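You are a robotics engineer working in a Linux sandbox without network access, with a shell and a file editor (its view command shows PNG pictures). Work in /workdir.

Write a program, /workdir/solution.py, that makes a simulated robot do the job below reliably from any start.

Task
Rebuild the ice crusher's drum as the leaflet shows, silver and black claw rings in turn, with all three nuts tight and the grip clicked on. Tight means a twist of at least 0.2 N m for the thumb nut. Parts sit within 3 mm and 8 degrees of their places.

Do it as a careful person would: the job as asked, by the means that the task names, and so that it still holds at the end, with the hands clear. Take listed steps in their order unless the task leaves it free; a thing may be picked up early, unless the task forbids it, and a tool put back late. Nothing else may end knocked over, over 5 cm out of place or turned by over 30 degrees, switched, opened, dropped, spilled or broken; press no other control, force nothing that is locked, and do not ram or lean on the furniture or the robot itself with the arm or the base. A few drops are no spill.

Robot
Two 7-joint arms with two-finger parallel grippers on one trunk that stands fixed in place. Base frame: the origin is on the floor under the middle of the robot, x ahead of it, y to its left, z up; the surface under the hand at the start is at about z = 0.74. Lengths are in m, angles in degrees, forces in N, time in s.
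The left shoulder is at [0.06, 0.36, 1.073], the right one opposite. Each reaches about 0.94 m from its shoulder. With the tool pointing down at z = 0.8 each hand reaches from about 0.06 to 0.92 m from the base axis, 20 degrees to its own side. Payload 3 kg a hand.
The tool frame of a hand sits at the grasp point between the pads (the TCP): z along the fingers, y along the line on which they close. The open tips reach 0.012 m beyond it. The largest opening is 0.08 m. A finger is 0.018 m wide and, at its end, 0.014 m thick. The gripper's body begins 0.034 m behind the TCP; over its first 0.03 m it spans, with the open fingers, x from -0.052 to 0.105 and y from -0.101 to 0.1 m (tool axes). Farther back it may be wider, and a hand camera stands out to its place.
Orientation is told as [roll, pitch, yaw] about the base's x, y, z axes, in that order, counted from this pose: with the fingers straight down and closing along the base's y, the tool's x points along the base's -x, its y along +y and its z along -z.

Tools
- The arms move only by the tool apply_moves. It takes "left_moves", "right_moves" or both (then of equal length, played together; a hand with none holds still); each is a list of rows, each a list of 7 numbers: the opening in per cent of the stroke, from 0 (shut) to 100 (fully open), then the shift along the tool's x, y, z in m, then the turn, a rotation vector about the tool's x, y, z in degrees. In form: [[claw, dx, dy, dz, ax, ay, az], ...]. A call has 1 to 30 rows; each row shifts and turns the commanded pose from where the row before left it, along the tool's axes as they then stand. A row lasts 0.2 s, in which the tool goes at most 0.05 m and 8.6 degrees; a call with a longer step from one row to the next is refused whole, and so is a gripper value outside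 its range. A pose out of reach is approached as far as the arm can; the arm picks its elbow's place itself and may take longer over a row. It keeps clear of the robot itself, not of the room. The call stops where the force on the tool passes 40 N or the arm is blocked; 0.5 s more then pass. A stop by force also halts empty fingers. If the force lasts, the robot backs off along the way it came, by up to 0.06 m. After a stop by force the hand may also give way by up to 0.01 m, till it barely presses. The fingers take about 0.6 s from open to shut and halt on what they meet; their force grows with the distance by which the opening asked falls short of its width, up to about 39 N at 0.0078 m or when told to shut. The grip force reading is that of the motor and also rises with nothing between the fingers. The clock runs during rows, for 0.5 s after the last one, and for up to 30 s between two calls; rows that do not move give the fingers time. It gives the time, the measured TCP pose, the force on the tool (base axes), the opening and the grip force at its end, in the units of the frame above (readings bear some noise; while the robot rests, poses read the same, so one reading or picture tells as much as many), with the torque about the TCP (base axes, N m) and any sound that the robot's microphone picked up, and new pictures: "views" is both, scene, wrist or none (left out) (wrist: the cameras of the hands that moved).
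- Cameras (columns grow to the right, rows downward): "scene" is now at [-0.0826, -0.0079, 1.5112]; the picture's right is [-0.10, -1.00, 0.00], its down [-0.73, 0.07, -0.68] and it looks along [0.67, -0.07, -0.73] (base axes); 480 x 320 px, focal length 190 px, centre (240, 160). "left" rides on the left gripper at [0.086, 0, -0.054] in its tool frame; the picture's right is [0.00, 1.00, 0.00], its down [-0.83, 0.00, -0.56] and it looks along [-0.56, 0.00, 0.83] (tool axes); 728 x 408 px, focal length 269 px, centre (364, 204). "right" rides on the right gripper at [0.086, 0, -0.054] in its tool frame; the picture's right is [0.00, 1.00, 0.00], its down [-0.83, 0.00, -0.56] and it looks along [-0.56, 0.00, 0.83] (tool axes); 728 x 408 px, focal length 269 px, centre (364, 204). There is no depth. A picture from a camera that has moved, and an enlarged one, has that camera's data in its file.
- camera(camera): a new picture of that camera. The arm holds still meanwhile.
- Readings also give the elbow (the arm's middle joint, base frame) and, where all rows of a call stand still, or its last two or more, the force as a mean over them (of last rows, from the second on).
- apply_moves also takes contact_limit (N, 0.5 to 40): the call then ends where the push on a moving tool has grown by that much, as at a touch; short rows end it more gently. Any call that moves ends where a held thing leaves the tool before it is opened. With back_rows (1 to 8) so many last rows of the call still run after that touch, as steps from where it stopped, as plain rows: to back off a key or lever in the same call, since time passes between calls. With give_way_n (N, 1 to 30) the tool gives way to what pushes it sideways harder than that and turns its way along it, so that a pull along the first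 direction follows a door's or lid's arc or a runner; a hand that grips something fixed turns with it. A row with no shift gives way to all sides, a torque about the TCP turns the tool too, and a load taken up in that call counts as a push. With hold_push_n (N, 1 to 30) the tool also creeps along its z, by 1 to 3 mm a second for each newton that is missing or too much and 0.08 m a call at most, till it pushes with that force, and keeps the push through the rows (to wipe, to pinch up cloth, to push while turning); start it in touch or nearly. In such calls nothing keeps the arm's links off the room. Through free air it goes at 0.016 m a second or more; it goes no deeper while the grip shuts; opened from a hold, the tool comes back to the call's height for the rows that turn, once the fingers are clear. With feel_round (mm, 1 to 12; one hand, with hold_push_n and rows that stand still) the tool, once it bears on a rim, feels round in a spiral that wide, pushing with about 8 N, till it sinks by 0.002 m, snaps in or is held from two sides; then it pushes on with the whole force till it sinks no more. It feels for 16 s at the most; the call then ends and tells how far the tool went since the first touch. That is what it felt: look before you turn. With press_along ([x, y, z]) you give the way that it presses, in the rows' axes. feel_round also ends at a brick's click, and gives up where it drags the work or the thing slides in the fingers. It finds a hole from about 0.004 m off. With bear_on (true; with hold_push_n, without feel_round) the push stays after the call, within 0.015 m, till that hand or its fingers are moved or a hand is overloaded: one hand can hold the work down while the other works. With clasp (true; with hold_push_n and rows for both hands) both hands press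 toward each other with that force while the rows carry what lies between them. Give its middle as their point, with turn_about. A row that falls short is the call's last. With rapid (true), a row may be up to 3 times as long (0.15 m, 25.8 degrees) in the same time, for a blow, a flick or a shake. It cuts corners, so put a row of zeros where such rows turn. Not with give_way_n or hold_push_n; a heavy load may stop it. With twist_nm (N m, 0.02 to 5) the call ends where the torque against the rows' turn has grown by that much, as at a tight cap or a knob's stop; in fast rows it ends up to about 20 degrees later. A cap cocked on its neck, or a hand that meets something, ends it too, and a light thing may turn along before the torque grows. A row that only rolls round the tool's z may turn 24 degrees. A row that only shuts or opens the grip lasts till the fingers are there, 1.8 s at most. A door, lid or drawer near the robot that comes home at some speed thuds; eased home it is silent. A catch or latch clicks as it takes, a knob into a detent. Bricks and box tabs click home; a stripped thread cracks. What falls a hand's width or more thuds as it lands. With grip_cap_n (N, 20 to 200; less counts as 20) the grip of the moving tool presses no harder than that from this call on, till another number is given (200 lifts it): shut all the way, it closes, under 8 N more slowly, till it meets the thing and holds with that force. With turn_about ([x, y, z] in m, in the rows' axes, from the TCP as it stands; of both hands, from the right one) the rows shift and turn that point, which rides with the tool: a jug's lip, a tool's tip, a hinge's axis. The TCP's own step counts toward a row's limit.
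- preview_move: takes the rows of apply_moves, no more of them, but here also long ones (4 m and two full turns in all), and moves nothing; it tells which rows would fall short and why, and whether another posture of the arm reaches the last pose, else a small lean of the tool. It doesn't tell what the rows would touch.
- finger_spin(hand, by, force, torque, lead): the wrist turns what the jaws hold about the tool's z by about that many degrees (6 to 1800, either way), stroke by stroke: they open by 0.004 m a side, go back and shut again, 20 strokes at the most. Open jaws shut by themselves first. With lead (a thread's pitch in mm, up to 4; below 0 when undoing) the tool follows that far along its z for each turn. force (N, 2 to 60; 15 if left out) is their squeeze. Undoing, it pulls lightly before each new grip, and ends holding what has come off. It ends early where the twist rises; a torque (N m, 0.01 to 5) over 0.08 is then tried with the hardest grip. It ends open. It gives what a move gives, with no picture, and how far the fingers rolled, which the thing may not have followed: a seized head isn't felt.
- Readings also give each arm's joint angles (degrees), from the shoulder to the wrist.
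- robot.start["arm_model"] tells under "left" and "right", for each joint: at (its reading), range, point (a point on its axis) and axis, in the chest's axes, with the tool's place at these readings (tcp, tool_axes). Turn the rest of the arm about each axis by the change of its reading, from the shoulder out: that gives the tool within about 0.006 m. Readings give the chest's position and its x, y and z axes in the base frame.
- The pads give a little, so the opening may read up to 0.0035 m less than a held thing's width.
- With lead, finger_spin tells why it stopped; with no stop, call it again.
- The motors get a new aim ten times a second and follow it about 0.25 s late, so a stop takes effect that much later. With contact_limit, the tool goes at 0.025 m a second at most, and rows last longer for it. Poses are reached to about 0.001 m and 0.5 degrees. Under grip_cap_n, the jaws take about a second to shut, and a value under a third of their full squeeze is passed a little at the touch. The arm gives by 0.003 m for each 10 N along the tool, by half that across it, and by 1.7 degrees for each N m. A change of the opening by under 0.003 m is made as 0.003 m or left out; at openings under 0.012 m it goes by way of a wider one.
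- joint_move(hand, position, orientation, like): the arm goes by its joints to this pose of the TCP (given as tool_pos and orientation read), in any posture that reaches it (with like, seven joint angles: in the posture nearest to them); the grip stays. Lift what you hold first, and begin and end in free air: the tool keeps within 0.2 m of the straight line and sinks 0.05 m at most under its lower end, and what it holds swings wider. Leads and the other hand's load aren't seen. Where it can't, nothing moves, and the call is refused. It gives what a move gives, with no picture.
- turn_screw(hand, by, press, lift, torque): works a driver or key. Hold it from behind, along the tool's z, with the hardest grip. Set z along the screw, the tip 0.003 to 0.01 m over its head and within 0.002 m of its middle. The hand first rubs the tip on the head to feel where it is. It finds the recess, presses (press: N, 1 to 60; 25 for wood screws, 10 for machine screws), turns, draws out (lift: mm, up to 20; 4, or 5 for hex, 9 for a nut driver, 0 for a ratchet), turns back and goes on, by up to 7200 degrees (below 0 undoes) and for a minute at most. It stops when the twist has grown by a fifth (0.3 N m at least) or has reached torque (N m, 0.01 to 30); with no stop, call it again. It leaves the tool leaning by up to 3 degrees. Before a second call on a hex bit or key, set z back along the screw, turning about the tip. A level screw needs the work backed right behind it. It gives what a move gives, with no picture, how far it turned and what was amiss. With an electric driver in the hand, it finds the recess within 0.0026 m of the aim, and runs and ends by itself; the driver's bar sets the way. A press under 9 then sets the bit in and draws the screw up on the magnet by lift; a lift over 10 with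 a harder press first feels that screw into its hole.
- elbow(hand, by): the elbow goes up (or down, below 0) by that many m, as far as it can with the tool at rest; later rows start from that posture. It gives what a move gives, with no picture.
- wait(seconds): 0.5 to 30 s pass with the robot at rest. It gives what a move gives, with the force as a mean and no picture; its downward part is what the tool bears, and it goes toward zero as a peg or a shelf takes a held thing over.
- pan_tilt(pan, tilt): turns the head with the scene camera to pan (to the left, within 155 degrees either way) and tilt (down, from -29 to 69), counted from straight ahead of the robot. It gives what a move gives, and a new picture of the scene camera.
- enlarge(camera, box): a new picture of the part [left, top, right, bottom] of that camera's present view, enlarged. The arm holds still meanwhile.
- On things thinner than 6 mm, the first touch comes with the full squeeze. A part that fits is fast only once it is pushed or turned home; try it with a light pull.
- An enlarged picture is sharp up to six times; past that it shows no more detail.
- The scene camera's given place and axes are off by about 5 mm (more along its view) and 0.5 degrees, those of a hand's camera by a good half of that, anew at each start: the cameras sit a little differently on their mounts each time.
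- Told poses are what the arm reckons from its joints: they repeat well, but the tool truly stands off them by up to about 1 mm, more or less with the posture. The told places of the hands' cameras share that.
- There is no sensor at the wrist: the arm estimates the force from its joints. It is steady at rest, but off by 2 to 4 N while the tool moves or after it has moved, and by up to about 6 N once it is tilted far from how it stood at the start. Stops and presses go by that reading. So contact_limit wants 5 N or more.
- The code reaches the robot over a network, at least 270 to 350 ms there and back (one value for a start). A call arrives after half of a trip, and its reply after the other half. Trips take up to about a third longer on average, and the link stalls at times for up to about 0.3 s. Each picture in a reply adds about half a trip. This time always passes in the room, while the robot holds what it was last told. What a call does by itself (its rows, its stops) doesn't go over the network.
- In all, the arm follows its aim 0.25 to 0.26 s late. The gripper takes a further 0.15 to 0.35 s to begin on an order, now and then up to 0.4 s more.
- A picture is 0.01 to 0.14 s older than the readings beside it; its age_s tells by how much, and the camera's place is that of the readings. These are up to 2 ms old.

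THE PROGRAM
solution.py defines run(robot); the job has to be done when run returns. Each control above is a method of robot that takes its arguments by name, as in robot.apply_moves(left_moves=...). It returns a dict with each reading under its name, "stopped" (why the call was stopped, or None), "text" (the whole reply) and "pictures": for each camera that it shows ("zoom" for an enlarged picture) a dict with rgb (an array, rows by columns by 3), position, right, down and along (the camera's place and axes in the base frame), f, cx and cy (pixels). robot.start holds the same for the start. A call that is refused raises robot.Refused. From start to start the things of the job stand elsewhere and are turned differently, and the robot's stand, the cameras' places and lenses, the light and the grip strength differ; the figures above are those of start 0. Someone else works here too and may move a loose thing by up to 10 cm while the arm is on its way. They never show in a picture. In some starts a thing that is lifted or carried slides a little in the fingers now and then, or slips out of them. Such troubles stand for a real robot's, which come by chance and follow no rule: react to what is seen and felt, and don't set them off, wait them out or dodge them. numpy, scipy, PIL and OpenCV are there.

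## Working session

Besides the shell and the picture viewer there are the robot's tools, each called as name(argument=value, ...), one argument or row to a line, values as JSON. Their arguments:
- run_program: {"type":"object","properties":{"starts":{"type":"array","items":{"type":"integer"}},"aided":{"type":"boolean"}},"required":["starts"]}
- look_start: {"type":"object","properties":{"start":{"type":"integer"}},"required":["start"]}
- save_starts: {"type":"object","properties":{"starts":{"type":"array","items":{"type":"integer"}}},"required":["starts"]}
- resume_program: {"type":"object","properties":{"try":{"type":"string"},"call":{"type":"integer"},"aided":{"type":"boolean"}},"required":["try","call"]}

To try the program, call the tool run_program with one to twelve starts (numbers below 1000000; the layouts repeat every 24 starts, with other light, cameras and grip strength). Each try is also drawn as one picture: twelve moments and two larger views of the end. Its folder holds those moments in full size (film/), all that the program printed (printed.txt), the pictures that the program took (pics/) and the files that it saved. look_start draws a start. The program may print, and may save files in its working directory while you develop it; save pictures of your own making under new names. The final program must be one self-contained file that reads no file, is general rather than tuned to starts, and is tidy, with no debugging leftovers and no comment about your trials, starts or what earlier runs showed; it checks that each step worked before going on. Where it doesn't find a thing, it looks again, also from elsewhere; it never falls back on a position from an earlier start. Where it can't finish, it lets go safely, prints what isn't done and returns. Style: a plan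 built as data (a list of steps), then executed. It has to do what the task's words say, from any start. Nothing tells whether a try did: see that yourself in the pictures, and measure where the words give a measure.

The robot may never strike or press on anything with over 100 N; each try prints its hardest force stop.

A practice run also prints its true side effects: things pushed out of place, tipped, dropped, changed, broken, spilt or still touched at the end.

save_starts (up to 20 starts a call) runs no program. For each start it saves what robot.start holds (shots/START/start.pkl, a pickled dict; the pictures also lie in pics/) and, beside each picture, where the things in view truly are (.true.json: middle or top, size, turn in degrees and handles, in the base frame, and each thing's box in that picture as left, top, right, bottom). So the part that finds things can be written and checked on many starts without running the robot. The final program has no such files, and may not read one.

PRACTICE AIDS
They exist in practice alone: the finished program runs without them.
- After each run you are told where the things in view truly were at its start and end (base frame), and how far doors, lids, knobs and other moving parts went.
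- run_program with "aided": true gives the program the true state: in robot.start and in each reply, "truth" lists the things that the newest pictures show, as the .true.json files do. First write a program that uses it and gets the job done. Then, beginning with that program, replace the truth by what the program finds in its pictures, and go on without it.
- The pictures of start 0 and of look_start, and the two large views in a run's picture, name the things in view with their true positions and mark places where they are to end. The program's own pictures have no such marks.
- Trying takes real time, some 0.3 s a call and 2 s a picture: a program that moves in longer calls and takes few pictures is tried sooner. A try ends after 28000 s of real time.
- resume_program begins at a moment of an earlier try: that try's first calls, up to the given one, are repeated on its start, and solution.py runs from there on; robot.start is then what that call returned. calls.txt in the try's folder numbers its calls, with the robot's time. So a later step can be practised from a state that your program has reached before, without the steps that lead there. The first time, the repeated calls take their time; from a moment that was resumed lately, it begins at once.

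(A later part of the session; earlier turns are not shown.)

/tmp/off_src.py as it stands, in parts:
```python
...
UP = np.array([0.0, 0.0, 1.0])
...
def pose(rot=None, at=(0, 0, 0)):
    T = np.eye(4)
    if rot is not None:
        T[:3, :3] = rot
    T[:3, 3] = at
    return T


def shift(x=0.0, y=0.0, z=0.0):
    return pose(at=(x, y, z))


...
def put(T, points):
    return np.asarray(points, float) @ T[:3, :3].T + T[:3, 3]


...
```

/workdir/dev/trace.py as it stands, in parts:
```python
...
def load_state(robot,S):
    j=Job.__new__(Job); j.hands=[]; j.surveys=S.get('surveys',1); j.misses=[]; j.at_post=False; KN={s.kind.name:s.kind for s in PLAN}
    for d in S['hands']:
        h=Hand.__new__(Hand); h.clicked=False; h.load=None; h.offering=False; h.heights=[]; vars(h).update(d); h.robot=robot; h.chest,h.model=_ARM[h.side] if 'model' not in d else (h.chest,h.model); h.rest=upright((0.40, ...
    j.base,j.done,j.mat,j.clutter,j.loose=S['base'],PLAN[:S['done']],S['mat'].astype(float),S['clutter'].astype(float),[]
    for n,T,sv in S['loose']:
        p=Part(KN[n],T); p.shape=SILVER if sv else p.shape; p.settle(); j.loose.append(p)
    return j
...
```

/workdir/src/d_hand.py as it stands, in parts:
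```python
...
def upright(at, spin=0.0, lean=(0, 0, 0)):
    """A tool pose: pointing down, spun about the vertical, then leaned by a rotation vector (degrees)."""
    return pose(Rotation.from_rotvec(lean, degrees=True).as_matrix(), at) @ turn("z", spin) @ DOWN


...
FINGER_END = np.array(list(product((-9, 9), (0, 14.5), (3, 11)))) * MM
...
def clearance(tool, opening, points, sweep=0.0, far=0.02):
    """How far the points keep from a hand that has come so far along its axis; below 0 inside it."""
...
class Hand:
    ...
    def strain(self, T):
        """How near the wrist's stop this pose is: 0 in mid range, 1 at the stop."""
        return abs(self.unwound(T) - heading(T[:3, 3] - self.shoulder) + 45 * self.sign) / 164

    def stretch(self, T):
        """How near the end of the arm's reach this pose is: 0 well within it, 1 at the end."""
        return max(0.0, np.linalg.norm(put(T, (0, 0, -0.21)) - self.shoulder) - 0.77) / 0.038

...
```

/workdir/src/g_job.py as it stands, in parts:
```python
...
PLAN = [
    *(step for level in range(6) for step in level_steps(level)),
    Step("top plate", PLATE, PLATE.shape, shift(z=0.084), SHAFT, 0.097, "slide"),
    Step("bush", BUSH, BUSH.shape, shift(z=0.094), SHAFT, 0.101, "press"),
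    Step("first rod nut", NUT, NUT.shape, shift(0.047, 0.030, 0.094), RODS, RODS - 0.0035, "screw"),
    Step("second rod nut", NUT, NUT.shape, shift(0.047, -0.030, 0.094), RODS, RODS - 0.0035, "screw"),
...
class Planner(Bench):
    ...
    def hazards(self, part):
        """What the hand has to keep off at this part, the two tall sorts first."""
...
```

```bash
cd /workdir && sed -n 345,700p src/g_job.py; cat src/h_run.py
```

```text
                cost = max(crowding(tool, choice.opening, around[:3] + around[4:], MOST_CROWDING) for tool in path)
                return path, cost if cost < MOST_CROWDING else np.inf
            return [], 0.0

        options = [option for part in parts for option in (self.options(step, part, ways) if ways else self.shoves(part))]
        for cost, choice in cheapest(options, surcharge, lambda choice: onward(choice)[1]):
            yield cost, choice, onward(choice)[0]

    def choose(self, step, parts, ways):
        """The cheapest choice that the arm can carry out; None if there is none. With no ways to go on, it is a shove."""
        for _, choice, home in islice(self.choices(step, parts, ways), 60):
            self.park(self.other(choice.hand))
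            if choice.hand.reaches(raised(choice.tool @ shift(z=-STAND_OFF)), choice.tool, raised(choice.tool), *home):
                return choice


# ---------------------------------------------------------------- taking hold

class Handler(Planner):
    """Picks parts up, passes them from hand to hand and sets them down."""

    def reach_in(self, choice):
        """Bring the fingers from the stand-off to their place at a part; tells whether they got there."""
        hand, tool = choice.hand, choice.tool
        hand.move(tool @ shift(z=-STAND_OFF), opening=choice.opening, settle=1)
        for _ in range(2):
            if not hand.move(tool, contact_limit=8, step=0.01, settle=1):
                break
        return apart(hand.pose, tool)[0] < 3 * MM

    def back_out(self, choice):
        self.misses.append(choice.tool)
        choice.hand.jaws(choice.opening)
        choice.hand.move(choice.tool @ shift(z=-STAND_OFF), step=0.02)
        raise Trouble(f"the fingers did not get at the {choice.part.kind.name}")

    def grip(self, choice):
        """Bring the open fingers round a part and shut them."""
        part, hand, width = choice.part, choice.hand, choice.grasp.width
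        if not (self.reach_in(choice) and width - 4.5 * MM < hand.jaws(0) < max(width, choice.opening - choice.play) + 4.5 * MM):
            self.back_out(choice)
        hand.load = Part(part.kind, inv(hand.pose) @ choice.tool @ inv(choice.grasp.tool), part.shape)

    def close_in(self, step, choice, ways):
        """Go to the chosen part and look at it from near by; returns the choice that suits what is seen there."""
        part, hazards = choice.part, self.hazards(choice.part)[:3]
        for looks_left in (2, 1, 0):
            planned, cost = choice.tool, crowding(choice.tool, choice.opening, hazards)
            self.go(choice.hand, planned @ shift(z=-STAND_OFF), max(choice.opening, 0.045))
            self.inspect(choice.hand, part)
            as_planned = np.less(apart(choice.tool, planned), (0.008, 7)).all()
            if as_planned and crowding(choice.tool, choice.opening, hazards) < cost + 2 or not looks_left:
                return choice
            choice = self.choose(step, [part], ways)
            if choice is None:
                raise Trouble(f"there is no way to get at the {part.kind.name}")

    def take(self, choice):
        """Pick a part up. One that sits on its post is only gripped."""
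        self.grip(choice)
        if choice.part in self.loose:
            self.loose.remove(choice.part)
            lifted = shift(z=0.008) @ choice.tool
            choice.hand.move(lifted, lifted @ shift(z=-STAND_OFF), step=0.02)
        if not choice.hand.holding:
            raise Trouble(f"the {choice.part.kind.name} has left the fingers")

    def shove(self, choice):
        """Push a part out of its corner, and look where it has got to."""
        if not self.reach_in(choice):
            self.back_out(choice)
        hand = choice.hand
        hand.move(shift(*choice.push) @ choice.tool, contact_limit=12, step=0.005)
        hand.move(shift(*choice.push * -0.08) @ hand.aim)
        hand.move(hand.aim @ shift(z=-STAND_OFF), step=0.02)
        self.loose.remove(choice.part)
        self.misses = []
        self.survey()

    def hand_over(self, step, giver):
        """Pass the part to the other hand, which takes it the right way up. Returns that hand."""
        taker, load = self.other(giver), giver.load
        self.travel(giver, raised(giver.aim))
        self.in_hand(giver, self.blocks())
        load.pose = self.offered(step, load.pose)
        _, grasp = self.partner(step, taker, load.pose, giver.width)
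        if grasp is None:
            raise Trouble("the other hand cannot get at the part")
        across = Rotation.align_vectors([(0, giver.sign, 0)], [grasp.tool[:3, 2] - load.pose[2, :3]])[0].as_matrix()
        places = [shift(*MEETING_PLACE) @ turn("y", a) @ pose(across) @ shift(*-grasp.tool[:3, 3]) for a in range(0, 360, 20)]
        place = min(places, key=lambda T: giver.posture(T @ inv(load.pose))[0] + taker.posture(T @ grasp.tool)[0])
        offer, ready = place @ inv(load.pose), place @ grasp.tool @ shift(z=-STAND_OFF)
        for hand, goal in ((taker, ready), (giver, offer)):
            hand.offering = True
            self.swing(hand, goal)
        unhindered(giver.move(offer, settle=1))
        unhindered(taker.move(shift(y=0.08 * taker.sign) @ ready, opening=max(grasp.width + 0.010, 0.045)))
        self.in_hand(giver)
        told = giver.carried
        taker.move(told @ grasp.tool @ shift(z=-STAND_OFF), settle=1)
        taker.load = Part(load.kind, inv(taker.pose) @ told, load.shape)
        self.in_hand(taker, giver.fingers())
        if apart(taker.carried, told)[0] < 4 * MM:
            told = shift(*gap(taker.carried, told)[:3] / 2) @ told
        self.grip(Choice(Part(load.kind, told, load.shape), taker, grasp, 0, 0.010, "home"))
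        giver.jaws(giver.width + 0.008)
        giver.move(giver.aim @ shift(z=-0.08), step=0.02)
        self.park(giver)
        return taker

    def free_spot(self, hand, radius):
        """A place on the mat with room for a thing of this radius, well away from the base's nest."""
        nest = self.nest_points()
        things = np.vstack([part.points()[::3] for part in self.loose + self.built()] + [self.clutter, nest])
        spots, on_mat = self.mat[::7], cKDTree(self.mat[:, :2])
        off_edge = np.max([on_mat.query(spots[:, :2] + side)[0] for side in ngon(radius + 0.01, 8)], axis=0)
        room = np.minimum(cKDTree(things[:, :2]).query(spots[:, :2])[0], radius + 0.05)
        from_nest = np.minimum(np.linalg.norm(spots - nest.mean(0), axis=1), radius + 0.17)
        from_arm = np.linalg.norm(spots[:, :2] - (0.55, 0.1 * hand.sign), axis=1)
        return spots[(room + 0.3 * from_nest - 2 * off_edge - 0.1 * from_arm).argmax()]

    def set_down(self, hand):
        """Put what the hand holds on a free place of the mat, as level as the hand allows. Returns that part."""
        kind, shape = hand.load.kind, hand.load.shape
        self.travel(hand, hand.rest if hand.offering else raised(hand.aim))
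        with suppress(Trouble):
            self.in_hand(hand, self.blocks())
        spot, options = self.free_spot(hand, shape.radius), []
        for spin, lean in product(range(0, 360, 30), range(-45, 46, 15)):
            part = Part(kind, upright(spot, spin) @ turn("y", lean) @ hand.load.pose, shape)
            part.pose = shift(*spot - (*part.middle[:2], part.foot[2])) @ part.pose
            tilt, tool = apart(levelled(part.pose, spot, kind is GRIP), part.pose)[1], part.pose @ inv(hand.load.pose)
            swing = abs(hand.unwound(tool) - hand.unwound(hand.aim))
            options.append((tilt / 12 + abs(lean) / 45 + swing / 300 + hand.effort(tool), tool))
        hazards = self.hazards(part)
        tools = cheapest(options, lambda tool: crowding(tool, hand.width + 0.012, hazards[:3] + hazards[4:]))
        tool = next((T for _, T in tools if hand.reaches(raised(T), T)), None)
        if tool is None:
            raise Trouble(f"there is no place for the {kind.name}")
        self.go(hand, shift(z=0.04) @ tool)
        for _ in range(2):
            if hand.holding and hand.pose[2, 3] > tool[2, 3] + 3 * MM:
                hand.move(shift(z=-3 * MM) @ tool, contact_limit=7, step=0.004, settle=1)
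        part.pose = hand.carried
        part.pose = levelled(part.pose, part.foot, kind is GRIP)
        part.settle()
        self.loose.append(part)
        hand.jaws(hand.width + 0.012)
        hand.move(hand.aim @ shift(z=-STAND_OFF), step=0.02)
        return part

    def pick(self, step, caught=None):
        """Get the part that has caught on the post, or else a loose one, into a hold that is fit to bring it home.

        Returns the hand that has it.
        """
        ways, put_aside = ({"home": 0.0} if caught else WAYS), None
        for _ in range(6):
            parts = [caught or put_aside] if caught or put_aside else [part for part in self.loose if part.shape is step.shape]
            if not parts:
                raise Trouble(f"no {step.kind.name} for it is to be seen")
            choice = self.choose(step, parts, ways)
            if not caught and (choice is None or len(self.misses) >= 2):
                shove, put_aside = self.choose(step, parts, None), None
                if shove:
                    self.shove(self.close_in(step, shove, None))
                    continue
            if choice is None:
                break
            choice = self.close_in(step, choice, ways)
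            self.take(choice)
            if choice.onward != "aside":
                return choice.hand if choice.onward == "home" else self.hand_over(step, choice.hand)
            put_aside = self.set_down(choice.hand)
        raise Trouble(f"there is no way to take the {step.kind.name}")

    def let_go(self):
        """Get both hands empty and out of the way."""
        for hand in sorted(self.hands, key=lambda h: h.holding):
            if not hand.holding and not hand.parked:
                hand.move(hand.aim @ shift(z=-0.05), step=0.02)
            for _ in range(3):
                try:
                    if hand.holding:
                        self.set_down(hand)
                    self.park(hand)
                    break
                except Trouble:
                    hand.move(raised(hand.aim))
                    hand.lift_elbow()


# ---------------------------------------------------------------- putting in place

class Job(Handler):
    """Carries out the steps of the plan."""

    def lower(self, hand, lowest, slack):
        """Lower the hand to this pose, coaxing its load where it catches; tells whether it got there within the slack."""
        def wiggle():
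            hand.push(8, *(about(hand.carried[:3, 3], turn("z", a)) @ hand.aim for a in (4, -4, 0)), twist_nm=0.4)

        for coax in (None, lambda: hand.push(10), wiggle, lambda: hand.push(10, feel_round=2)):
            if coax:
                coax()
                lowest = shift(z=min(0.0, lowest[2, 3] - hand.pose[2, 3])) @ hand.pose
            hand.move(lowest, step=0.005, contact_limit=8, settle=1)
            if not hand.holding:
                raise Trouble(f"the {hand.load.kind.name} has left the fingers")
            if hand.pose[2, 3] < lowest[2, 3] + slack:
                return True
        return False

    def put_on(self, step, hand):
        """Thread the held part on its post and lower it as far as the hand can go. Returns its seat.

        What goes on both rods is canted, so that the hole next to the fingers enters first and draws the other into line.
        """
        height, bottom, both_rods = step.seat[2, 3], step.seat[2, 3] + step.shape.low[2], step.kind in (COMB, PLATE)
        for _ in range(4):
            tool = self.seated(step, hand, hand.load.pose, hand.pose)
            self.go(hand, shift(z=HOVER - bottom) @ tool)
            self.in_hand(hand, self.blocks())
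            seat = self.find_seat(step, hand, [(step.shape, hand.carried)])
            spin = heading((inv(seat) @ tool @ hand.load.pose)[:3, 0])
            tool = seat @ turn("z", spin - wrap(spin, step.kind.period)) @ inv(hand.load.pose)
            rise = self.release_height(tool, hand.width + 0.006) + 0.5 * MM
            base, entry = seat @ inv(step.seat), shift(z=step.tip - bottom) @ tool
            side = np.sign(put(inv(base), tool[:3, 3])[1]) * both_rods
            entry = base @ about((0.047, 0.03 * side, RODS), turn("x", -2.7 * side)) @ inv(base) @ entry
            hand.move(shift(z=0.005) @ entry, step=0.02, contact_limit=12, settle=1)
            if both_rods:
                if not self.lower(hand, shift(z=-0.007) @ entry, 3 * MM):
                    continue
                tool = shift(*gap(hand.aim, entry)[:2]) @ tool
                hand.move(shift(z=hand.aim[2, 3] - tool[2, 3] - 1 * MM) @ tool, contact_limit=12)
            if self.lower(hand, shift(z=rise) @ tool, max(1 * MM, step.threaded + 1 * MM - height - rise)):
                if both_rods:
                    self.in_hand(hand, self.blocks())
                if not both_rods or angle(hand.carried[:3, 2], UP) < 5 and hand.carried[2, 3] < base[2, 3] + RODS - 0.006:
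                    return seat
        raise Trouble("it does not go on its post")

    def withdraw(self, step, hand):
        """Let go of the part on its post and lift the hand clear."""
        if hand.holding:
            hand.jaws(hand.width + 0.006)
        clear = self.base[2, 3] + max(HOVER, step.seat[2, 3] + 0.06) + 0.02
        hand.move(shift(z=max(0.0, clear - hand.aim[2, 3])) @ hand.aim, settle=1)

    def slide(self, step, hand, seat, part):
        """The part slides home by itself."""
        self.withdraw(step, hand)

    def press(self, step, hand, seat, part):
        """Push the part home with the finger ends, harder each time. The grip has to click; the bush makes no sound."""
        self.withdraw(step, hand)
        top = put(seat, step.shape.high * UP) + 0.012 * UP
        tool = upright(top, spin_and_lean(hand.aim)[0])
        self.travel(hand, shift(z=max(0.06, hand.aim[2, 3] - top[2])) @ tool,
                    0.016 if step.tip > step.seat[2, 3] + step.shape.high[2] else 0.0)
        hand.move(shift(z=part[2, 3] - seat[2, 3] + 0.004) @ tool, step=0.02, contact_limit=10, settle=1)
        clicked = lambda: step.kind is GRIP and any(either.clicked for either in self.hands)
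        for newtons, speed in PUSHES:
            hand.move(shift(z=-0.035) @ tool, step=speed, contact_limit=newtons)
            if clicked() or step.kind is BUSH and newtons == 40 and hand.pose[2, 3] < top[2] + 3 * MM:
                break
        self.withdraw(step, hand)
        if step.kind is GRIP and not clicked():
            raise Trouble("it has not clicked")

    def screw(self, step, hand, seat, part):
        """Run the nut down till the twist rises, and tighten it. Tells whether it was felt to come tight."""
        def spin(degrees, torque):
            sunk = seat[2, 3] + 0.0145 - hand.pose[2, 3]
            if sunk > 1 * MM and not hand.holding:
                hand.move(shift(z=sunk) @ hand.pose)
            return hand.spin(degrees, PITCH, torque)

        if not hand.holding:
            nut = Part(NUT, upright(part[:3, 3], spin_and_lean(hand.aim)[0]) @ inv(DOWN))
            choice = Choice(nut, hand, Grasp(upright((0, 0, 0.0145)), 26.7 * MM, 0, 0, ()), 0, 0.012, "home")
            self.travel(hand, shift(z=STAND_OFF) @ choice.tool, choice.opening)
            self.grip(choice)
            if part[2, 3] > seat[2, 3] + OFF_SEAT:
                hand.spin(-720, PITCH, TIGHT)
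                hand.jaws(0)
                hand.push(8)
        tight = False
        for _ in range(3):
            if tight or not any(spin(1800, SNUG) for _ in range(4)):
                break
            tight = spin(200, TIGHT) or spin(90, SNUG)
        self.withdraw(step, hand)
        return tight

    def sight(self, step):
        """Look for the step's part on its post, from several sides. Returns a hand above it, the seat and the part's pose."""
        place = put(self.base @ step.seat, (0, 0, 0))
        hand = self.hands[int(place[1] < 0)]
        for spin in (0, 60, -60):
            self.go(hand, upright((*place[:2], self.base[2, 3] + 0.2), spin), 0.05)
            seat = self.find_seat(step, hand)
            part = self.on_post(step, hand, seat, 0.5)
            if part is not None:
                break
        return hand, seat, part

    def attempt(self, step, afresh):
        """One try at a step; afresh, it first looks at the post, if the part got so far, and else at the whole table."""
        hand, seat, part = self.sight(step) if self.at_post else (None, None, None)
        if part is None and (afresh or not self.surveys):
            self.survey()
        if part is None or step.finish == "slide" and part[2, 3] > seat[2, 3] + OFF_SEAT:
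            self.at_post = part is not None
            hand = self.pick(step, None if part is None else Part(step.kind, part, step.shape))
            self.at_post = True
            seat, part = self.put_on(step, hand), hand.carried
        felt_home = getattr(self, step.finish)(step, hand, seat, part)
        part = self.on_post(step, hand, seat, 0.5 if felt_home else 0.38)
        if not felt_home if part is None else part[2, 3] > seat[2, 3] + OFF_SEAT:
            raise Trouble("it is not on its seat")

    def do(self, step):
        """Carry out one step, in several tries if need be."""
        self.misses, self.at_post = [], False
        for hand in self.hands:
            hand.clicked = False
        for number in range(TRIES):
            try:
                self.attempt(step, afresh=number > 0)
                self.done.append(step)
                return
            except (Trouble, ValueError, IndexError, cv2.error) as trouble:
                print(f"{step.name}: {trouble}")
                self.let_go()
        raise Trouble(f"the {step.name} could not be put in place")


def run(robot):
    job = Job(robot)
    try:
        job.calibrate()
        for step in PLAN:
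            job.do(step)
        print("The drum is rebuilt.")
    except Trouble as trouble:
        print(f"Stopped: {trouble}. Not done: {', '.join(step.name for step in PLAN[len(job.done):])}.")
    job.let_go()
```

```bash
cd /workdir && cat dev/mk.sh dev/rs.sh dev/e3.py dev/p.sh dev/off.py dev/t31.py; echo ------; cat dev/trace.py; echo -----; ls; nproc
```

```text
#!/bin/bash
# dev build: sources + tracing + experiment; optional 2nd arg = state pickle to embed as STATE
cd /workdir; cat src/a_geom.py src/b_vision.py src/c_parts.py src/d_hand.py src/e_find.py src/f_grasp.py src/g_job.py dev/dbg.py dev/trace.py > solution.py
if [ -n "$2" ]; then python3 -c "
import base64,zlib,sys
print('import base64,zlib\nSTATE=pickle.loads(zlib.decompress(base64.b64decode(%r)))'%base64.b64encode(zlib.compress(open('$2','rb').read())))" >> solution.py; fi
cat dev/$1 >> solution.py; python3 -c "import solution"
#!/bin/bash
# rs.sh exp.py RUN TAG : build for a resume and tell the call number
cd /workdir; d=$(ls -d runs/$(printf %03d $2)_start${4:-*} | head -1); dev/mk.sh $1 $d/state_$3.pkl
python3 - <<P
import pickle
t=pickle.load(open('$d/state_$3.pkl','rb'))['t']
L=[l.split() for l in open('$d/calls.txt') if l[0].isdigit()]
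k=min(range(len(L)),key=lambda i:abs(float(L[i][1])-t))
while k+1<len(L) and L[k+1][3] in('enlarge','camera'): k+=1
print('$d',t,L[k])
P
def run(robot):
    job=load_state(robot,STATE)
    try:
        for step in PLAN[len(job.done):]: job.do(step)
    except Trouble as t: print('STOPPED',t)
    job.let_go()
#!/bin/bash
# p.sh RUN START : compact print of a run's log
sed -e 's/stopped in row [0-9]* ([a-z]* hand): the force on the tool changed by as much as was asked; the commanded pose now lies on the row.s line, as far along as the tool got/TOUCH/' -e 's/  */ /g' /workdir/runs/$(printf %03d $1)_start$2/printed.txt | cut -c1-${3:-220}
import sys,glob
sys.path.insert(0,'/workdir/dev')
src=''.join(open(f'/workdir/{f}.py').read() for f in 'src/a_geom src/b_vision src/c_parts src/d_hand src/e_find src/f_grasp src/g_job dev/dbg dev/trace'.split())
open('/tmp/off_src.py','w').write(src); exec(compile(src,'/tmp/off_src.py','exec'))
from mont import mont
def JOB(run,tag,start='*'): return load_state(None,pickle.load(open(glob.glob(f'/workdir/runs/{run:03d}_start{start}/state_{tag}.pkl')[0],'rb')))
from off import *
def end_state(n):
    j=load_state(None,pickle.load(open(f'/workdir/dev/lay/{n}/state_00.pkl','rb'))); return j
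for n,k in ((1,18),(3,18),(5,17)):
    j=end_state(n); step=PLAN[k]; j.done=PLAN[:k]
    parts=[p for p in j.loose if p.shape is step.shape]
    if k==17: parts=[min(parts,key=lambda p:np.linalg.norm(p.middle[:2]-(0.777,-0.283)))]
    j.loose=parts; print('layout',n,show(j.base),show(parts[0].pose),parts[0].middle*1000)
    t=time.time()
    for c,ch,_ in islice(j.choices(step,parts,None),3): print('  %.1f'%c,tell(j,ch),'%.0fs'%(time.time()-t))
------

# ---- tracing (dev only)
_log=[]; _Fit=Fit; _fits=[]
class Fit(_Fit):
    def __init__(s,*a,**k):
        super().__init__(*a,**k); _fits.append(s); del _fits[:-120]
def _now(job): return max(h.reply['time_s'] for h in job.hands)
def _wrap(cls,name,after):
    f=getattr(cls,name)
    def g(self,*a,**k):
        del _fits[:]
        try: r=f(self,*a,**k)
        except Trouble as t:
            if name in ('inspect','in_hand'): after(self,None,*a,**k)
            raise
        after(self,r,*a,**k); return r
    setattr(cls,name,g)
def _best(T=None):
    c=[f for f in _fits if T is not None and np.allclose(f.pose,T)]
    return c[-1] if c else max(_fits,key=lambda f:f.score)
def _snapfit(n,f): snap(n,f.views[0],[(f.shape,f.pose)])
def _ins(j,r,hand,part,*a):
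    f=_best(part.pose); _snapfit('inspect',f); print('  inspect %.2f'%f.score,show(f.pose),'shade %.2f'%part.shade(f.views[0]) if part.kind is RING else '')
_held=[None]
def _inh(j,r,hand,*a):
    f=_best(); _snapfit('inhand',f); print('  inhand %.2f'%f.score,show(inv(f.views[0].tool)@f.pose@inv(_held[0])),'w %.1f'%(hand.width*1000))
_ih=Bench.in_hand
def _ih2(j,hand,*a): _held[0]=hand.load.pose; return _ih(j,hand,*a)
Bench.in_hand=_ih2
def _fb(j,r,step,hand,*a):
    for sh in (BASE,CRANK.shape):
        c=[f for f in _fits if f.shape is sh]
        if c: f=max(c,key=lambda f:f.score); _snapfit('base',f); print('  base %.2f'%f.score,show(f.pose))
def _ck(j,r,step,hand,seat,*a):
    f=_best(r); _snapfit('check',f); print('  check %.2f'%f.score,show(inv(seat)@f.pose))
def _po(j,r,step,hand,*a): print('  on post at %.1f'%((step.seat[2,3]+(inv(r)@hand.carried)[2,3])*1000))
def _sd(j,r,hand): print('%.0fs set down'%_now(j),r.kind.name,show(r.pose),'tool',show(hand.pose@DOWN))
def _hb(j,r): print('%.0fs holds base'%_now(j),show(r.carried),r.force)
def _rn(j,r): print('%.0fs renested'%_now(j),show(j.base))
def _pa(j,r,step,*a):
    pass
def tell(j,c):
    part,hand,g=c[:3]; T=c.tool; sp,ln=spin_and_lean(T)
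    return ' '.join(map(str,(hand.side,c.onward,'at',np.round(T[:3,3]*1000),'spin %.0f'%sp,np.round(ln[:2]),'in part',np.round(g.tool[:3,3]*1000),'lean',g.lean,'skew',c.skew,'w %.0f open %.0f'%(g.width*1000,c.opening*1000),'crowd %.1f'%crowding(T,c.opening,j.hazards(part)),'' if c.push is None else np.round(c.push*1000))))
def _ch(j,r,step,*a,**k): print('%.0fs %s:'%(_now(j),step.name),tell(j,r) if r else 'NO CHOICE')
def _sv(j,r,*a,**k):
    print('survey %.0fs'%_now(j),show(j.base),' '.join('%s%s:%d'%(p.kind.name[:4],'S' if p.shape is SILVER else '',p.merit*100) for p in j.loose))
    im=np.full((640,1200,3),255,np.uint8); px=lambda p:(int((0.6-p[1])*1000),int((1.0-p[0])*1000))
    for p in j.mat: cv2.circle(im,px(p),1,(255,230,210),-1)
    for p in j.clutter[np.argsort(j.clutter[:,2])]: cv2.circle(im,px(p),3,cv2.applyColorMap(np.uint8([[min(255,(p[2]-0.74)*1500)]]),cv2.COLORMAP_TURBO)[0,0].tolist(),-1)
    for q in j.loose+j.built():
        for p in q.points(): cv2.circle(im,px(p),1,(150,150,150) if q.shape is SILVER else (0,0,0),-1)
    _n[0]+=1; cv2.imwrite('d%03d_map.jpg'%_n[0],im)
def _cal(h,r): f=_best(); _snapfit('pads',f); print('mount',h.side,show(h.mount),'%.2f'%f.score)
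for n,a in (('inspect',_ins),('in_hand',_inh),('find_seat',_fb),('on_post',_ck),('put_on',_po),('set_down',_sd),('choose',_ch),('survey',_sv)): _wrap(next(c for c in Job.__mro__ if n in vars(c)),n,a)
_wrap(Hand,'calibrate',_cal)
_calls=[0]; _read=Hand.read
def _rd(h,reply):
    _read(h,reply)
    if reply.get('stopped') and 'fingers rolled' not in reply['text'] or 'thud' in reply['text'] or 'heard' in reply['text'] or 'crack' in reply['text']:
        print('   !',h.side[0],'%.0fs'%reply['time_s'],h.pose[:3,3]*1000,'F',h.force,'w %.1f'%(h.width*1000),re.sub(r'stopped in row.*changed by as much.*got','TOUCH',' '.join(extra(reply)))[:260])
    ey=h.sign*reply[h.side+'_elbow'][1]
    if ey>0.47 or 'leant' in reply['text']: print('   ! elbow',h.side[0],'%.0fs'%reply['time_s'],'%.3f'%ey,h.joints,'leant' in reply['text'])
    return reply
Hand.read=_rd
_fp=find_parts
def find_parts(views,*a,**k):
    _n[0]+=1; pickle.dump([(v.rgb,v.camera,v.told,v.f,v.centre) for v in views],open('d%03d_views.pkl'%_n[0],'wb')); return _fp(views,*a,**k)
_ARM={'left':(np.array([0,0,1.073]),dict(at=[5.48,-8.67,4.8,125.17,0.8,63.47,9.85],range=[[-164,164],[-99,99],[-164,164],[6,174],[-164,164],[-33,179],[-209,119]],point=[[0.06,0.36,0.0],[0.06,0.36,0.0],[0.0126,0.3646,0.3124],[0.0928,0.3499,0.3248],[0.4674,0.2836,0.2271],[0.4674,0.2836,0.2271],[0.5541,0.2685,0.1201]],axis=[[0,0,-1.0],[0.0955,0.9954,0],[0.1501,-0.0144,-0.9886],[0.1775,0.984,0.0126],[-0.8815,0.1533,0.4466],[0.1714,0.9852,0.0001],[-0.0001,-0.0001,1.0]],tcp=[0.5541,0.2685,0.0201],tool_axes=[[-1.0,0.0004,-0.0001],[0.0004,1.0,0.0001],[0.0001,0.0001,-1.0]])),
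'right':(np.array([0,0,1.073]),dict(at=[13.58,3.97,5.02,115.19,-0.39,60.83,18.78],range=[[-164,164],[-99,99],[-164,164],[6,174],[-164,164],[-33,179],[-209,119]],point=[[0.06,-0.36,0.0],[0.06,-0.36,0.0],[0.0813,-0.3549,0.3152],[0.1593,-0.3286,0.3096],[0.515,-0.2082,0.1946],[0.515,-0.2082,0.1946],[0.5984,-0.1799,0.0876]],axis=[[0,0,1.0],[-0.2348,0.972,0],[0.0673,0.0163,0.9976],[-0.3187,0.9478,0.0061],[0.8269,0.2812,-0.487],[-0.3219,0.9468,0.0001],[0.0003,0.0002,-1.0]],tcp=[0.5984,-0.1799,-0.0124],tool_axes=[[-1.0,0.0001,-0.0003],[0.0001,1.0,0.0002],[0.0003,0.0002,-1.0]]))}
def save_state(j,tag):
    S=dict(surveys=j.surveys,base=j.base,done=len(j.done),mat=j.mat.astype(np.float32),clutter=j.clutter.astype(np.float32),loose=[(p.kind.name,p.pose,p.shape is SILVER) for p in j.loose],
      hands=[{k:v for k,v in vars(h).items() if k not in('robot','reply','load')} for h in j.hands],t=_now(j))
    pickle.dump(S,open('state_%s.pkl'%tag,'wb'))
def load_state(robot,S):
    j=Job.__new__(Job); j.hands=[]; j.surveys=S.get('surveys',1); j.misses=[]; j.at_post=False; KN={s.kind.name:s.kind for s in PLAN}
    for d in S['hands']:
        h=Hand.__new__(Hand); h.clicked=False; h.load=None; h.offering=False; h.heights=[]; vars(h).update(d); h.robot=robot; h.chest,h.model=_ARM[h.side] if 'model' not in d else (h.chest,h.model); h.rest=upright((0.40, 0.42 * h.sign, 1.03)); h.reply={'time_s':S['t'],h.side+'_elbow':[0,0.36*h.sign,1.4]}; j.hands.append(h)
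    j.base,j.done,j.mat,j.clutter,j.loose=S['base'],PLAN[:S['done']],S['mat'].astype(float),S['clutter'].astype(float),[]
    for n,T,sv in S['loose']:
        p=Part(KN[n],T); p.shape=SILVER if sv else p.shape; p.settle(); j.loose.append(p)
    return j
_mv=Hand.move
def _move(h,*goals,**k):
    r=_mv(h,*goals,**k)
    if r=='it fell short': print('   ! short',h.side[0],'%.0fs'%h.reply['time_s'],show(h.pose@DOWN),'goal',show(goals[-1]@DOWN),h.joints,' '.join(extra(h.reply))[:400])
    return r
Hand.move=_move
_push=Hand.push
def _pu(h,n,*a,**k):
    z=h.pose[:3,3]*1000; _push(h,n,*a,**k); print('   push',n,k,z,'->',h.pose[:3,3]*1000,h.force,' '.join(extra(h.reply))[:200])
Hand.push=_pu
_spin=Hand.spin
def _sp(h,*a):
    r=_spin(h,*a); print('   spin %.0fs'%h.reply['time_s'],h.pose[:3,3]*1000,h.reply[h.side+'_torque'],' '.join(extra(h.reply))[:200]); return r
Hand.spin=_sp
_do=Job.do
def _d(j,step): _do(j,step); save_state(j,'%02d'%len(j.done))
Job.do=_d
_att=Job.attempt
def _a(j,*a,**k):
    try: _att(j,*a,**k)
    except Trouble: raise
    except Exception:
        import traceback; print(traceback.format_exc(limit=-4)); raise
Job.attempt=_a
import warnings; warnings.simplefilter('ignore')
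-----
dev
pics
runs
shots
solution.py
src
src_bak_020
src_bak_026
start0
2
```

```bash
cd /workdir && cat dev/t27.py dev/t28.py; ls dev/lay dev/lay/1 shots | head -60; cat dev/dbg.py; cat dev/mont.py
```

```text
import cv2,glob,sys
from mont import mont
ims=[]
for s in sys.argv[1:]:
    im=cv2.imread(glob.glob(f'lay/{s}/*map.jpg')[0])[20:640,20:1180].copy(); cv2.putText(im,s,(20,50),0,1.5,(0,0,255),3); ims.append(im)
mont(ims,'m.png',2,scale=0.72)
# offline plan through a layout
from off import *
import time,sys
def LAY(s): return load_state(None,pickle.load(open(f'/workdir/dev/lay/{s}/state_00.pkl','rb')))
if __name__=='__main__':
  for s in sys.argv[1:]:
    j=LAY(s); print('=====',s,np.round(j.base[:3,3]*1000))
    for step in PLAN:
        t=time.time(); parts=[p for p in j.loose if p.shape is step.shape]
        r=next(j.choices(step,parts,WAYS),None); t=time.time()-t
        if r is None:
            print(step.name,'NONE %.0fs'%t,np.round(parts[0].middle*1000)); j.loose.remove(parts[0])
        else:
            if r[0]>3 or t>10: print(step.name,'cost %.1f %.0fs'%(r[0],t),tell(j,r[1]))
            j.loose.remove(r[1].part)
        j.done.append(step)
dev/lay:
0
1
10
11
2
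3
4
5
6
7
8
9

dev/lay/1:
d004_map.jpg
state_00.pkl

shots:
0
1
10
11
2
3
4
5
6
7
8
9

import pickle, time
np.set_printoptions(precision=2, suppress=True, linewidth=170)
def show(T): return np.r_[T[:3,3]*1000, Rotation.from_matrix(T[:3,:3]).as_euler('xyz',degrees=True)]
def overlay(view, items, up=1, blocks=()):
    im=cv2.resize(view.rgb[:,:,::-1],None,fx=up,fy=up,interpolation=cv2.INTER_CUBIC)
    for shape,T in items:
        e=Edges(shape,T,view,0.0004,blocks,most=600); m=e.misses(T)[0]
        for p,k in zip(e.pixels,m):
            cv2.circle(im,tuple(np.round(((p+0.5)*up-0.5)*16).astype(int)),12,(0,255,0) if abs(k)<max(1,0.00022*e.scale) else (0,0,255),-1,cv2.LINE_AA,4)
    return im
_n=[0]
def snap(name, view, items=(), blocks=()):
    _n[0]+=1; cv2.imwrite('d%03d_%s.jpg'%(_n[0],name), overlay(view, items, 1, blocks))
def extra(r):
    return [l for l in r['text'].split('\n') if not l.startswith(('stops so far','left_','right_','chest','head','time_s','left joints','right joints'))]
def state(h, tag=''):
    print(tag, h.reply['time_s'], show(h.pose@DOWN), 'F', h.force, 'T', h.reply[h.side+'_torque'], 'w %.1f'%(h.width*1000), h.reply[h.side+'_finger_force'], extra(h.reply))
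def corners(shape,T,pad=0.004):
    lo,hi=shape.low-pad,shape.high+pad
    return put(T,[[x,y,z] for x in (lo[0],hi[0]) for y in (lo[1],hi[1]) for z in (lo[2],hi[2])])
def calib_pads(h):
    h.jaws(0.048); P=pads_shape(h.width); v=h.look(put(h.pose,[[0,-.045,0.02],[0,.045,-0.015]])); v.blocks=h.fingers(FINGER_STEM,v.tool)
    T=v.tool@PADS_IN_TOOL; best=None
    for d in [(0,0,0)]+[(x,y,z) for x in(-3,3) for y in(-3,3) for z in(-3,3)]:
        f=Fit(P,nudged(T,np.r_[np.array(d)*MM,0,0,0]),[v],spread(4,0.3),prior=T,most=200)
        if best is None or f.score>best.score: best=f
    h.mount=inv(v.told)@T@inv(best.pose)@v.told
    print('mount',h.side,show(h.mount),best.score); snap('pads',v,[(P,best.pose)])
import cv2,numpy as np,sys
def mont(files,out,cols=2,flip=False,scale=1):
    ims=[cv2.imread(f) if isinstance(f,str) else f for f in files]
    H=max(i.shape[0] for i in ims); W=max(i.shape[1] for i in ims)
    o=[]
    for i in ims:
        if flip: i=i[::-1,::-1]
        c=np.zeros((H,W,3),np.uint8); c[:i.shape[0],:i.shape[1]]=i; o.append(c)
    while len(o)%cols: o.append(np.zeros((H,W,3),np.uint8))
    m=np.vstack([np.hstack(o[i:i+cols]) for i in range(0,len(o),cols)])
    if scale!=1: m=cv2.resize(m,None,fx=scale,fy=scale,interpolation=cv2.INTER_AREA if scale<1 else cv2.INTER_CUBIC)
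    cv2.imwrite(out,m)
if __name__=='__main__':
    a=sys.argv[1:]; flip='-f' in a; a=[x for x in a if x!='-f']
    cols=2; scale=1
    for x in list(a):
        if x.startswith('-c'): cols=int(x[2:]); a.remove(x)
        if x.startswith('-s'): scale=float(x[2:]); a.remove(x)
    mont(a,'/workdir/dev/m.png',cols,flip,scale)
```

View /workdir/start0/pics/000_scene.png

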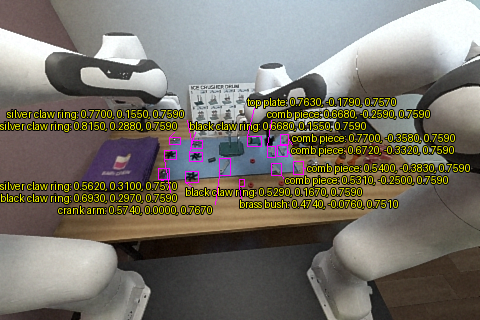

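```bash
cd /workdir/dev && python3 t27.py 1 3 0 5
```

```text
(no output)
```

View /workdir/dev/m.png

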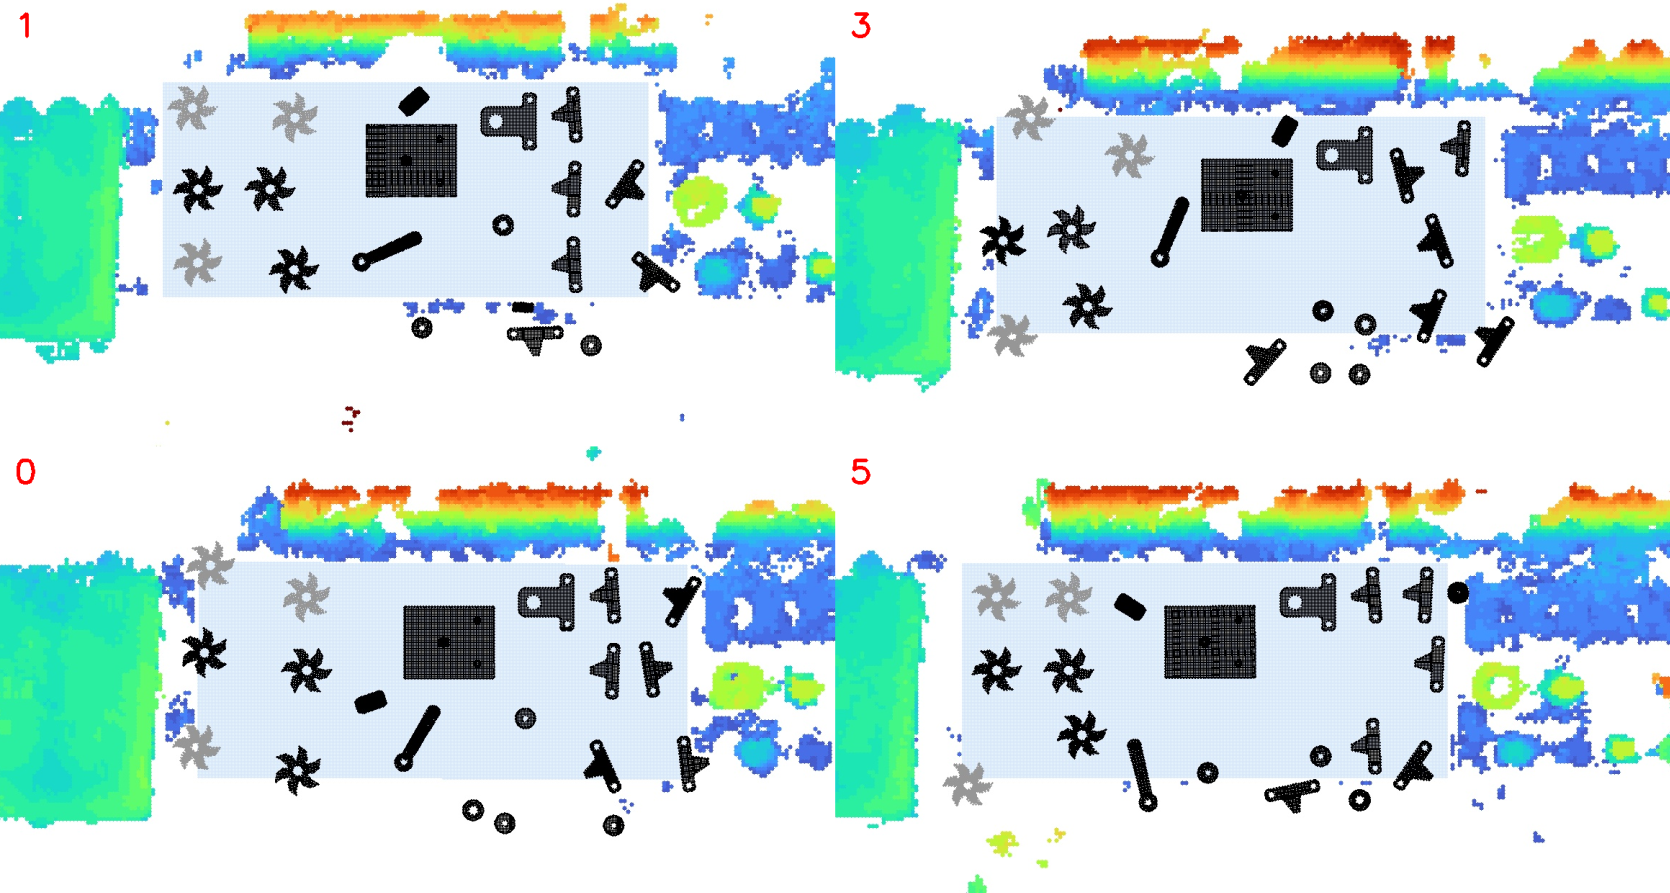

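```bash
cd /workdir/dev && cat > t32.py <<'E'
from off import *
rng=np.random.default_rng(0)
def LAY(n): return load_state(None,pickle.load(open(f'/workdir/dev/lay/{n}/state_00.pkl','rb')))
for n in (1,3):
  for k in (0,16,18):
    j=LAY(n); step=PLAN[18]; j.done=PLAN[:k]
    part=[p for p in j.loose if p.shape is step.shape][0]
    j.loose=[part]+([p for p in j.loose if p is not part] if k==0 else [])
    H=j.hazards(part)
    # leaflet as a full plane
    c=j.clutter[(j.clutter[:,0]>j.base[0,3]+0.1)&(np.abs(j.clutter[:,1]-j.base[1,3])<0.2)&(j.clutter[:,2]>0.78)]
    A=np.linalg.lstsq(np.c_[c[:,2]-0.74,np.ones(len(c))],c[:,0],rcond=None)[0]
    leaf=np.array([(A[1]+A[0]*z,y,0.74+z) for z in np.arange(0,0.3,0.008) for y in np.arange(-0.25,0.25,0.008)])
    if k==0: print(n,'leaflet',A,'base',j.base[:3,3],'grip',part.middle, part.pose[:3,2])
    points,middle,foot=part.points()[::5],part.middle,part.foot[2]
    def make(v):
        a,spin,lx,ly,op,rise,side=v; way=np.array([np.cos(np.radians(a)),np.sin(np.radians(a)),0])
        behind=((points-middle)@way)[np.abs((points-middle)@np.cross(UP,way))<0.014].min()-0.005
        turned=upright((0,0,0),spin,(lx,ly,0)); end=put(turned,(FINGER_END+(0,op/2,0))*(1,side,1))
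        at=middle-end.mean(0)+way*(behind-((end-end.mean(0))@way).max())
        return shift(*at[:2],foot+rise-end[:,2].min())@turned,way
    def val(v,L=0.05):
        T,way=make(v); op=v[4]; r=[]
        for t in (0,L/2,L):
            S=shift(*way*t)@T
            r.append(min(clearance(S,op,H[0][0],0.06)-0.004,clearance(S,op,leaf,0.06)-0.008,clearance(S,op,H[2][0],0.06)+0.002))
            if r[-1]<-0.012: break
        return min(r)
    for a in (90,270):
        res=[]
        for _ in range(500):
            v=np.array([a+rng.uniform(-15,15),rng.uniform(0,360),rng.uniform(-45,45),rng.uniform(-30,30),rng.choice([0,0.08]),rng.uniform(0.003,0.012),rng.choice([1,-1])])
            res.append((val(v),v))
        res.sort(key=lambda r:-r[0]); out=[]
        for s,v in res[:5]:
            for it in range(150):
                w=v+rng.normal(size=7)*[3,5,4,4,0,0.002,0]; w[0]=np.clip(w[0],a-20,a+20); w[5]=np.clip(w[5],0.003,0.013)
                t=val(w)
                if t>s: s,v=t,w
            out.append((s,v))
        out.sort(key=lambda r:-r[0])
        for s,v in out[:2]:
            T=make(v)[0]; print('  k',k,'%.1f'%(s*1000),v*[1,1,1,1,1000,1000,1],[ '%.2f/%.2f'%(h.strain(T),h.stretch(T)) for h in j.hands])
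E
time python3 t32.py
```

```text
1 leaflet [0.57 0.88] base [0.76 0.02 0.77] grip [0.84 0.01 0.76] [-0.67  0.74  0.  ]
  k 0 0.7 [ 87.55 329.88  35.52   5.49  80.    12.68  -1.  ] ['0.24/4.93', '0.61/2.40']
  k 0 -1.3 [ 94.81 342.29  -1.86   3.04  80.     9.26  -1.  ] ['0.31/2.90', '0.54/3.37']
  k 0 5.8 [269.67 347.66  -3.89   3.69  80.    13.    -1.  ] ['0.32/2.07', '0.53/4.20']
  k 0 5.6 [274.47 347.43   2.01   5.6   80.    13.    -1.  ] ['0.31/2.35', '0.53/4.02']
  k 16 -7.2 [94.17 11.58 17.37  9.76 80.   12.54  1.  ] ['0.52/5.27', '0.32/2.43']
  k 16 -7.7 [104.44 221.91  10.42  17.88  80.    13.     1.  ] ['0.41/3.90', '0.92/3.17']
  k 16 -2.8 [269.71 226.64  -0.49  20.14  80.    12.26   1.  ] ['0.41/2.72', '0.92/4.30']
  k 16 -4.0 [286.6  227.29  -8.72  18.99  80.    12.87   1.  ] ['0.41/2.08', '0.93/4.32']
  k 18 -2.7 [ 89.66 326.43  36.1    6.48  80.    13.    -1.  ] ['0.22/5.15', '0.63/2.56']
  k 18 -9.0 [ 87.09 222.8    5.24  25.52  80.     9.68   1.  ] ['0.41/4.12', '0.93/3.79']
  k 18 -6.9 [271.23 219.63  14.14  19.78  80.     3.     1.  ] ['0.45/3.28', '0.88/3.78']
  k 18 -9.2 [274.9  211.6   37.57  19.1   80.     7.26   1.  ] ['0.50/4.21', '0.84/2.97']
3 leaflet [0.58 0.84] base [0.71 0.02 0.76] grip [ 0.8  -0.04  0.76] [-0.87  0.49  0.03]
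  k 0 3.4 [89.18 10.62 20.54  3.18  0.   13.    1.  ] ['0.53/3.87', '0.33/0.35']
  k 0 1.0 [101.69   2.01  35.52   3.95   0.    13.    -1.  ] ['0.47/4.69', '0.39/0.38']
  k 0 8.2 [275.44 368.49  -0.2    1.77  80.    12.56   1.  ] ['0.51/2.44', '0.36/1.07']
  k 0 -0.7 [283.98 344.44  20.49  17.07  80.    10.27   1.  ] ['0.36/4.09', '0.51/1.30']
  k 16 7.8 [ 99.89 363.93   2.17   1.55  80.    13.     1.  ] ['0.50/3.48', '0.36/0.55']
  k 16 7.6 [96.06  1.85  2.7   4.04 80.   13.    1.  ] ['0.49/3.62', '0.37/0.68']
  k 16 5.0 [277.83   7.72   5.52   0.39  80.    13.     1.  ] ['0.50/2.57', '0.36/0.71']
  k 16 4.0 [270.81   6.19   4.97   4.15  80.    11.59   1.  ] ['0.49/2.92', '0.37/1.13']
  k 18 5.5 [79.01 -0.25  4.33  2.58 80.   12.22  1.  ] ['0.48/3.33', '0.39/0.26']
  k 18 -0.2 [82.94  7.59 28.49  2.93  0.   11.09  1.  ] ['0.51/4.21', '0.35/0.11']
  k 18 5.3 [267.12 368.41   3.51   2.79  80.    13.     1.  ] ['0.51/2.81', '0.36/1.14']
  k 18 4.9 [272.85   7.94   4.49   0.94  80.    13.     1.  ] ['0.50/2.62', '0.36/0.86']
real	1m19.699s
user	1m19.759s
sys	0m0.084s
```

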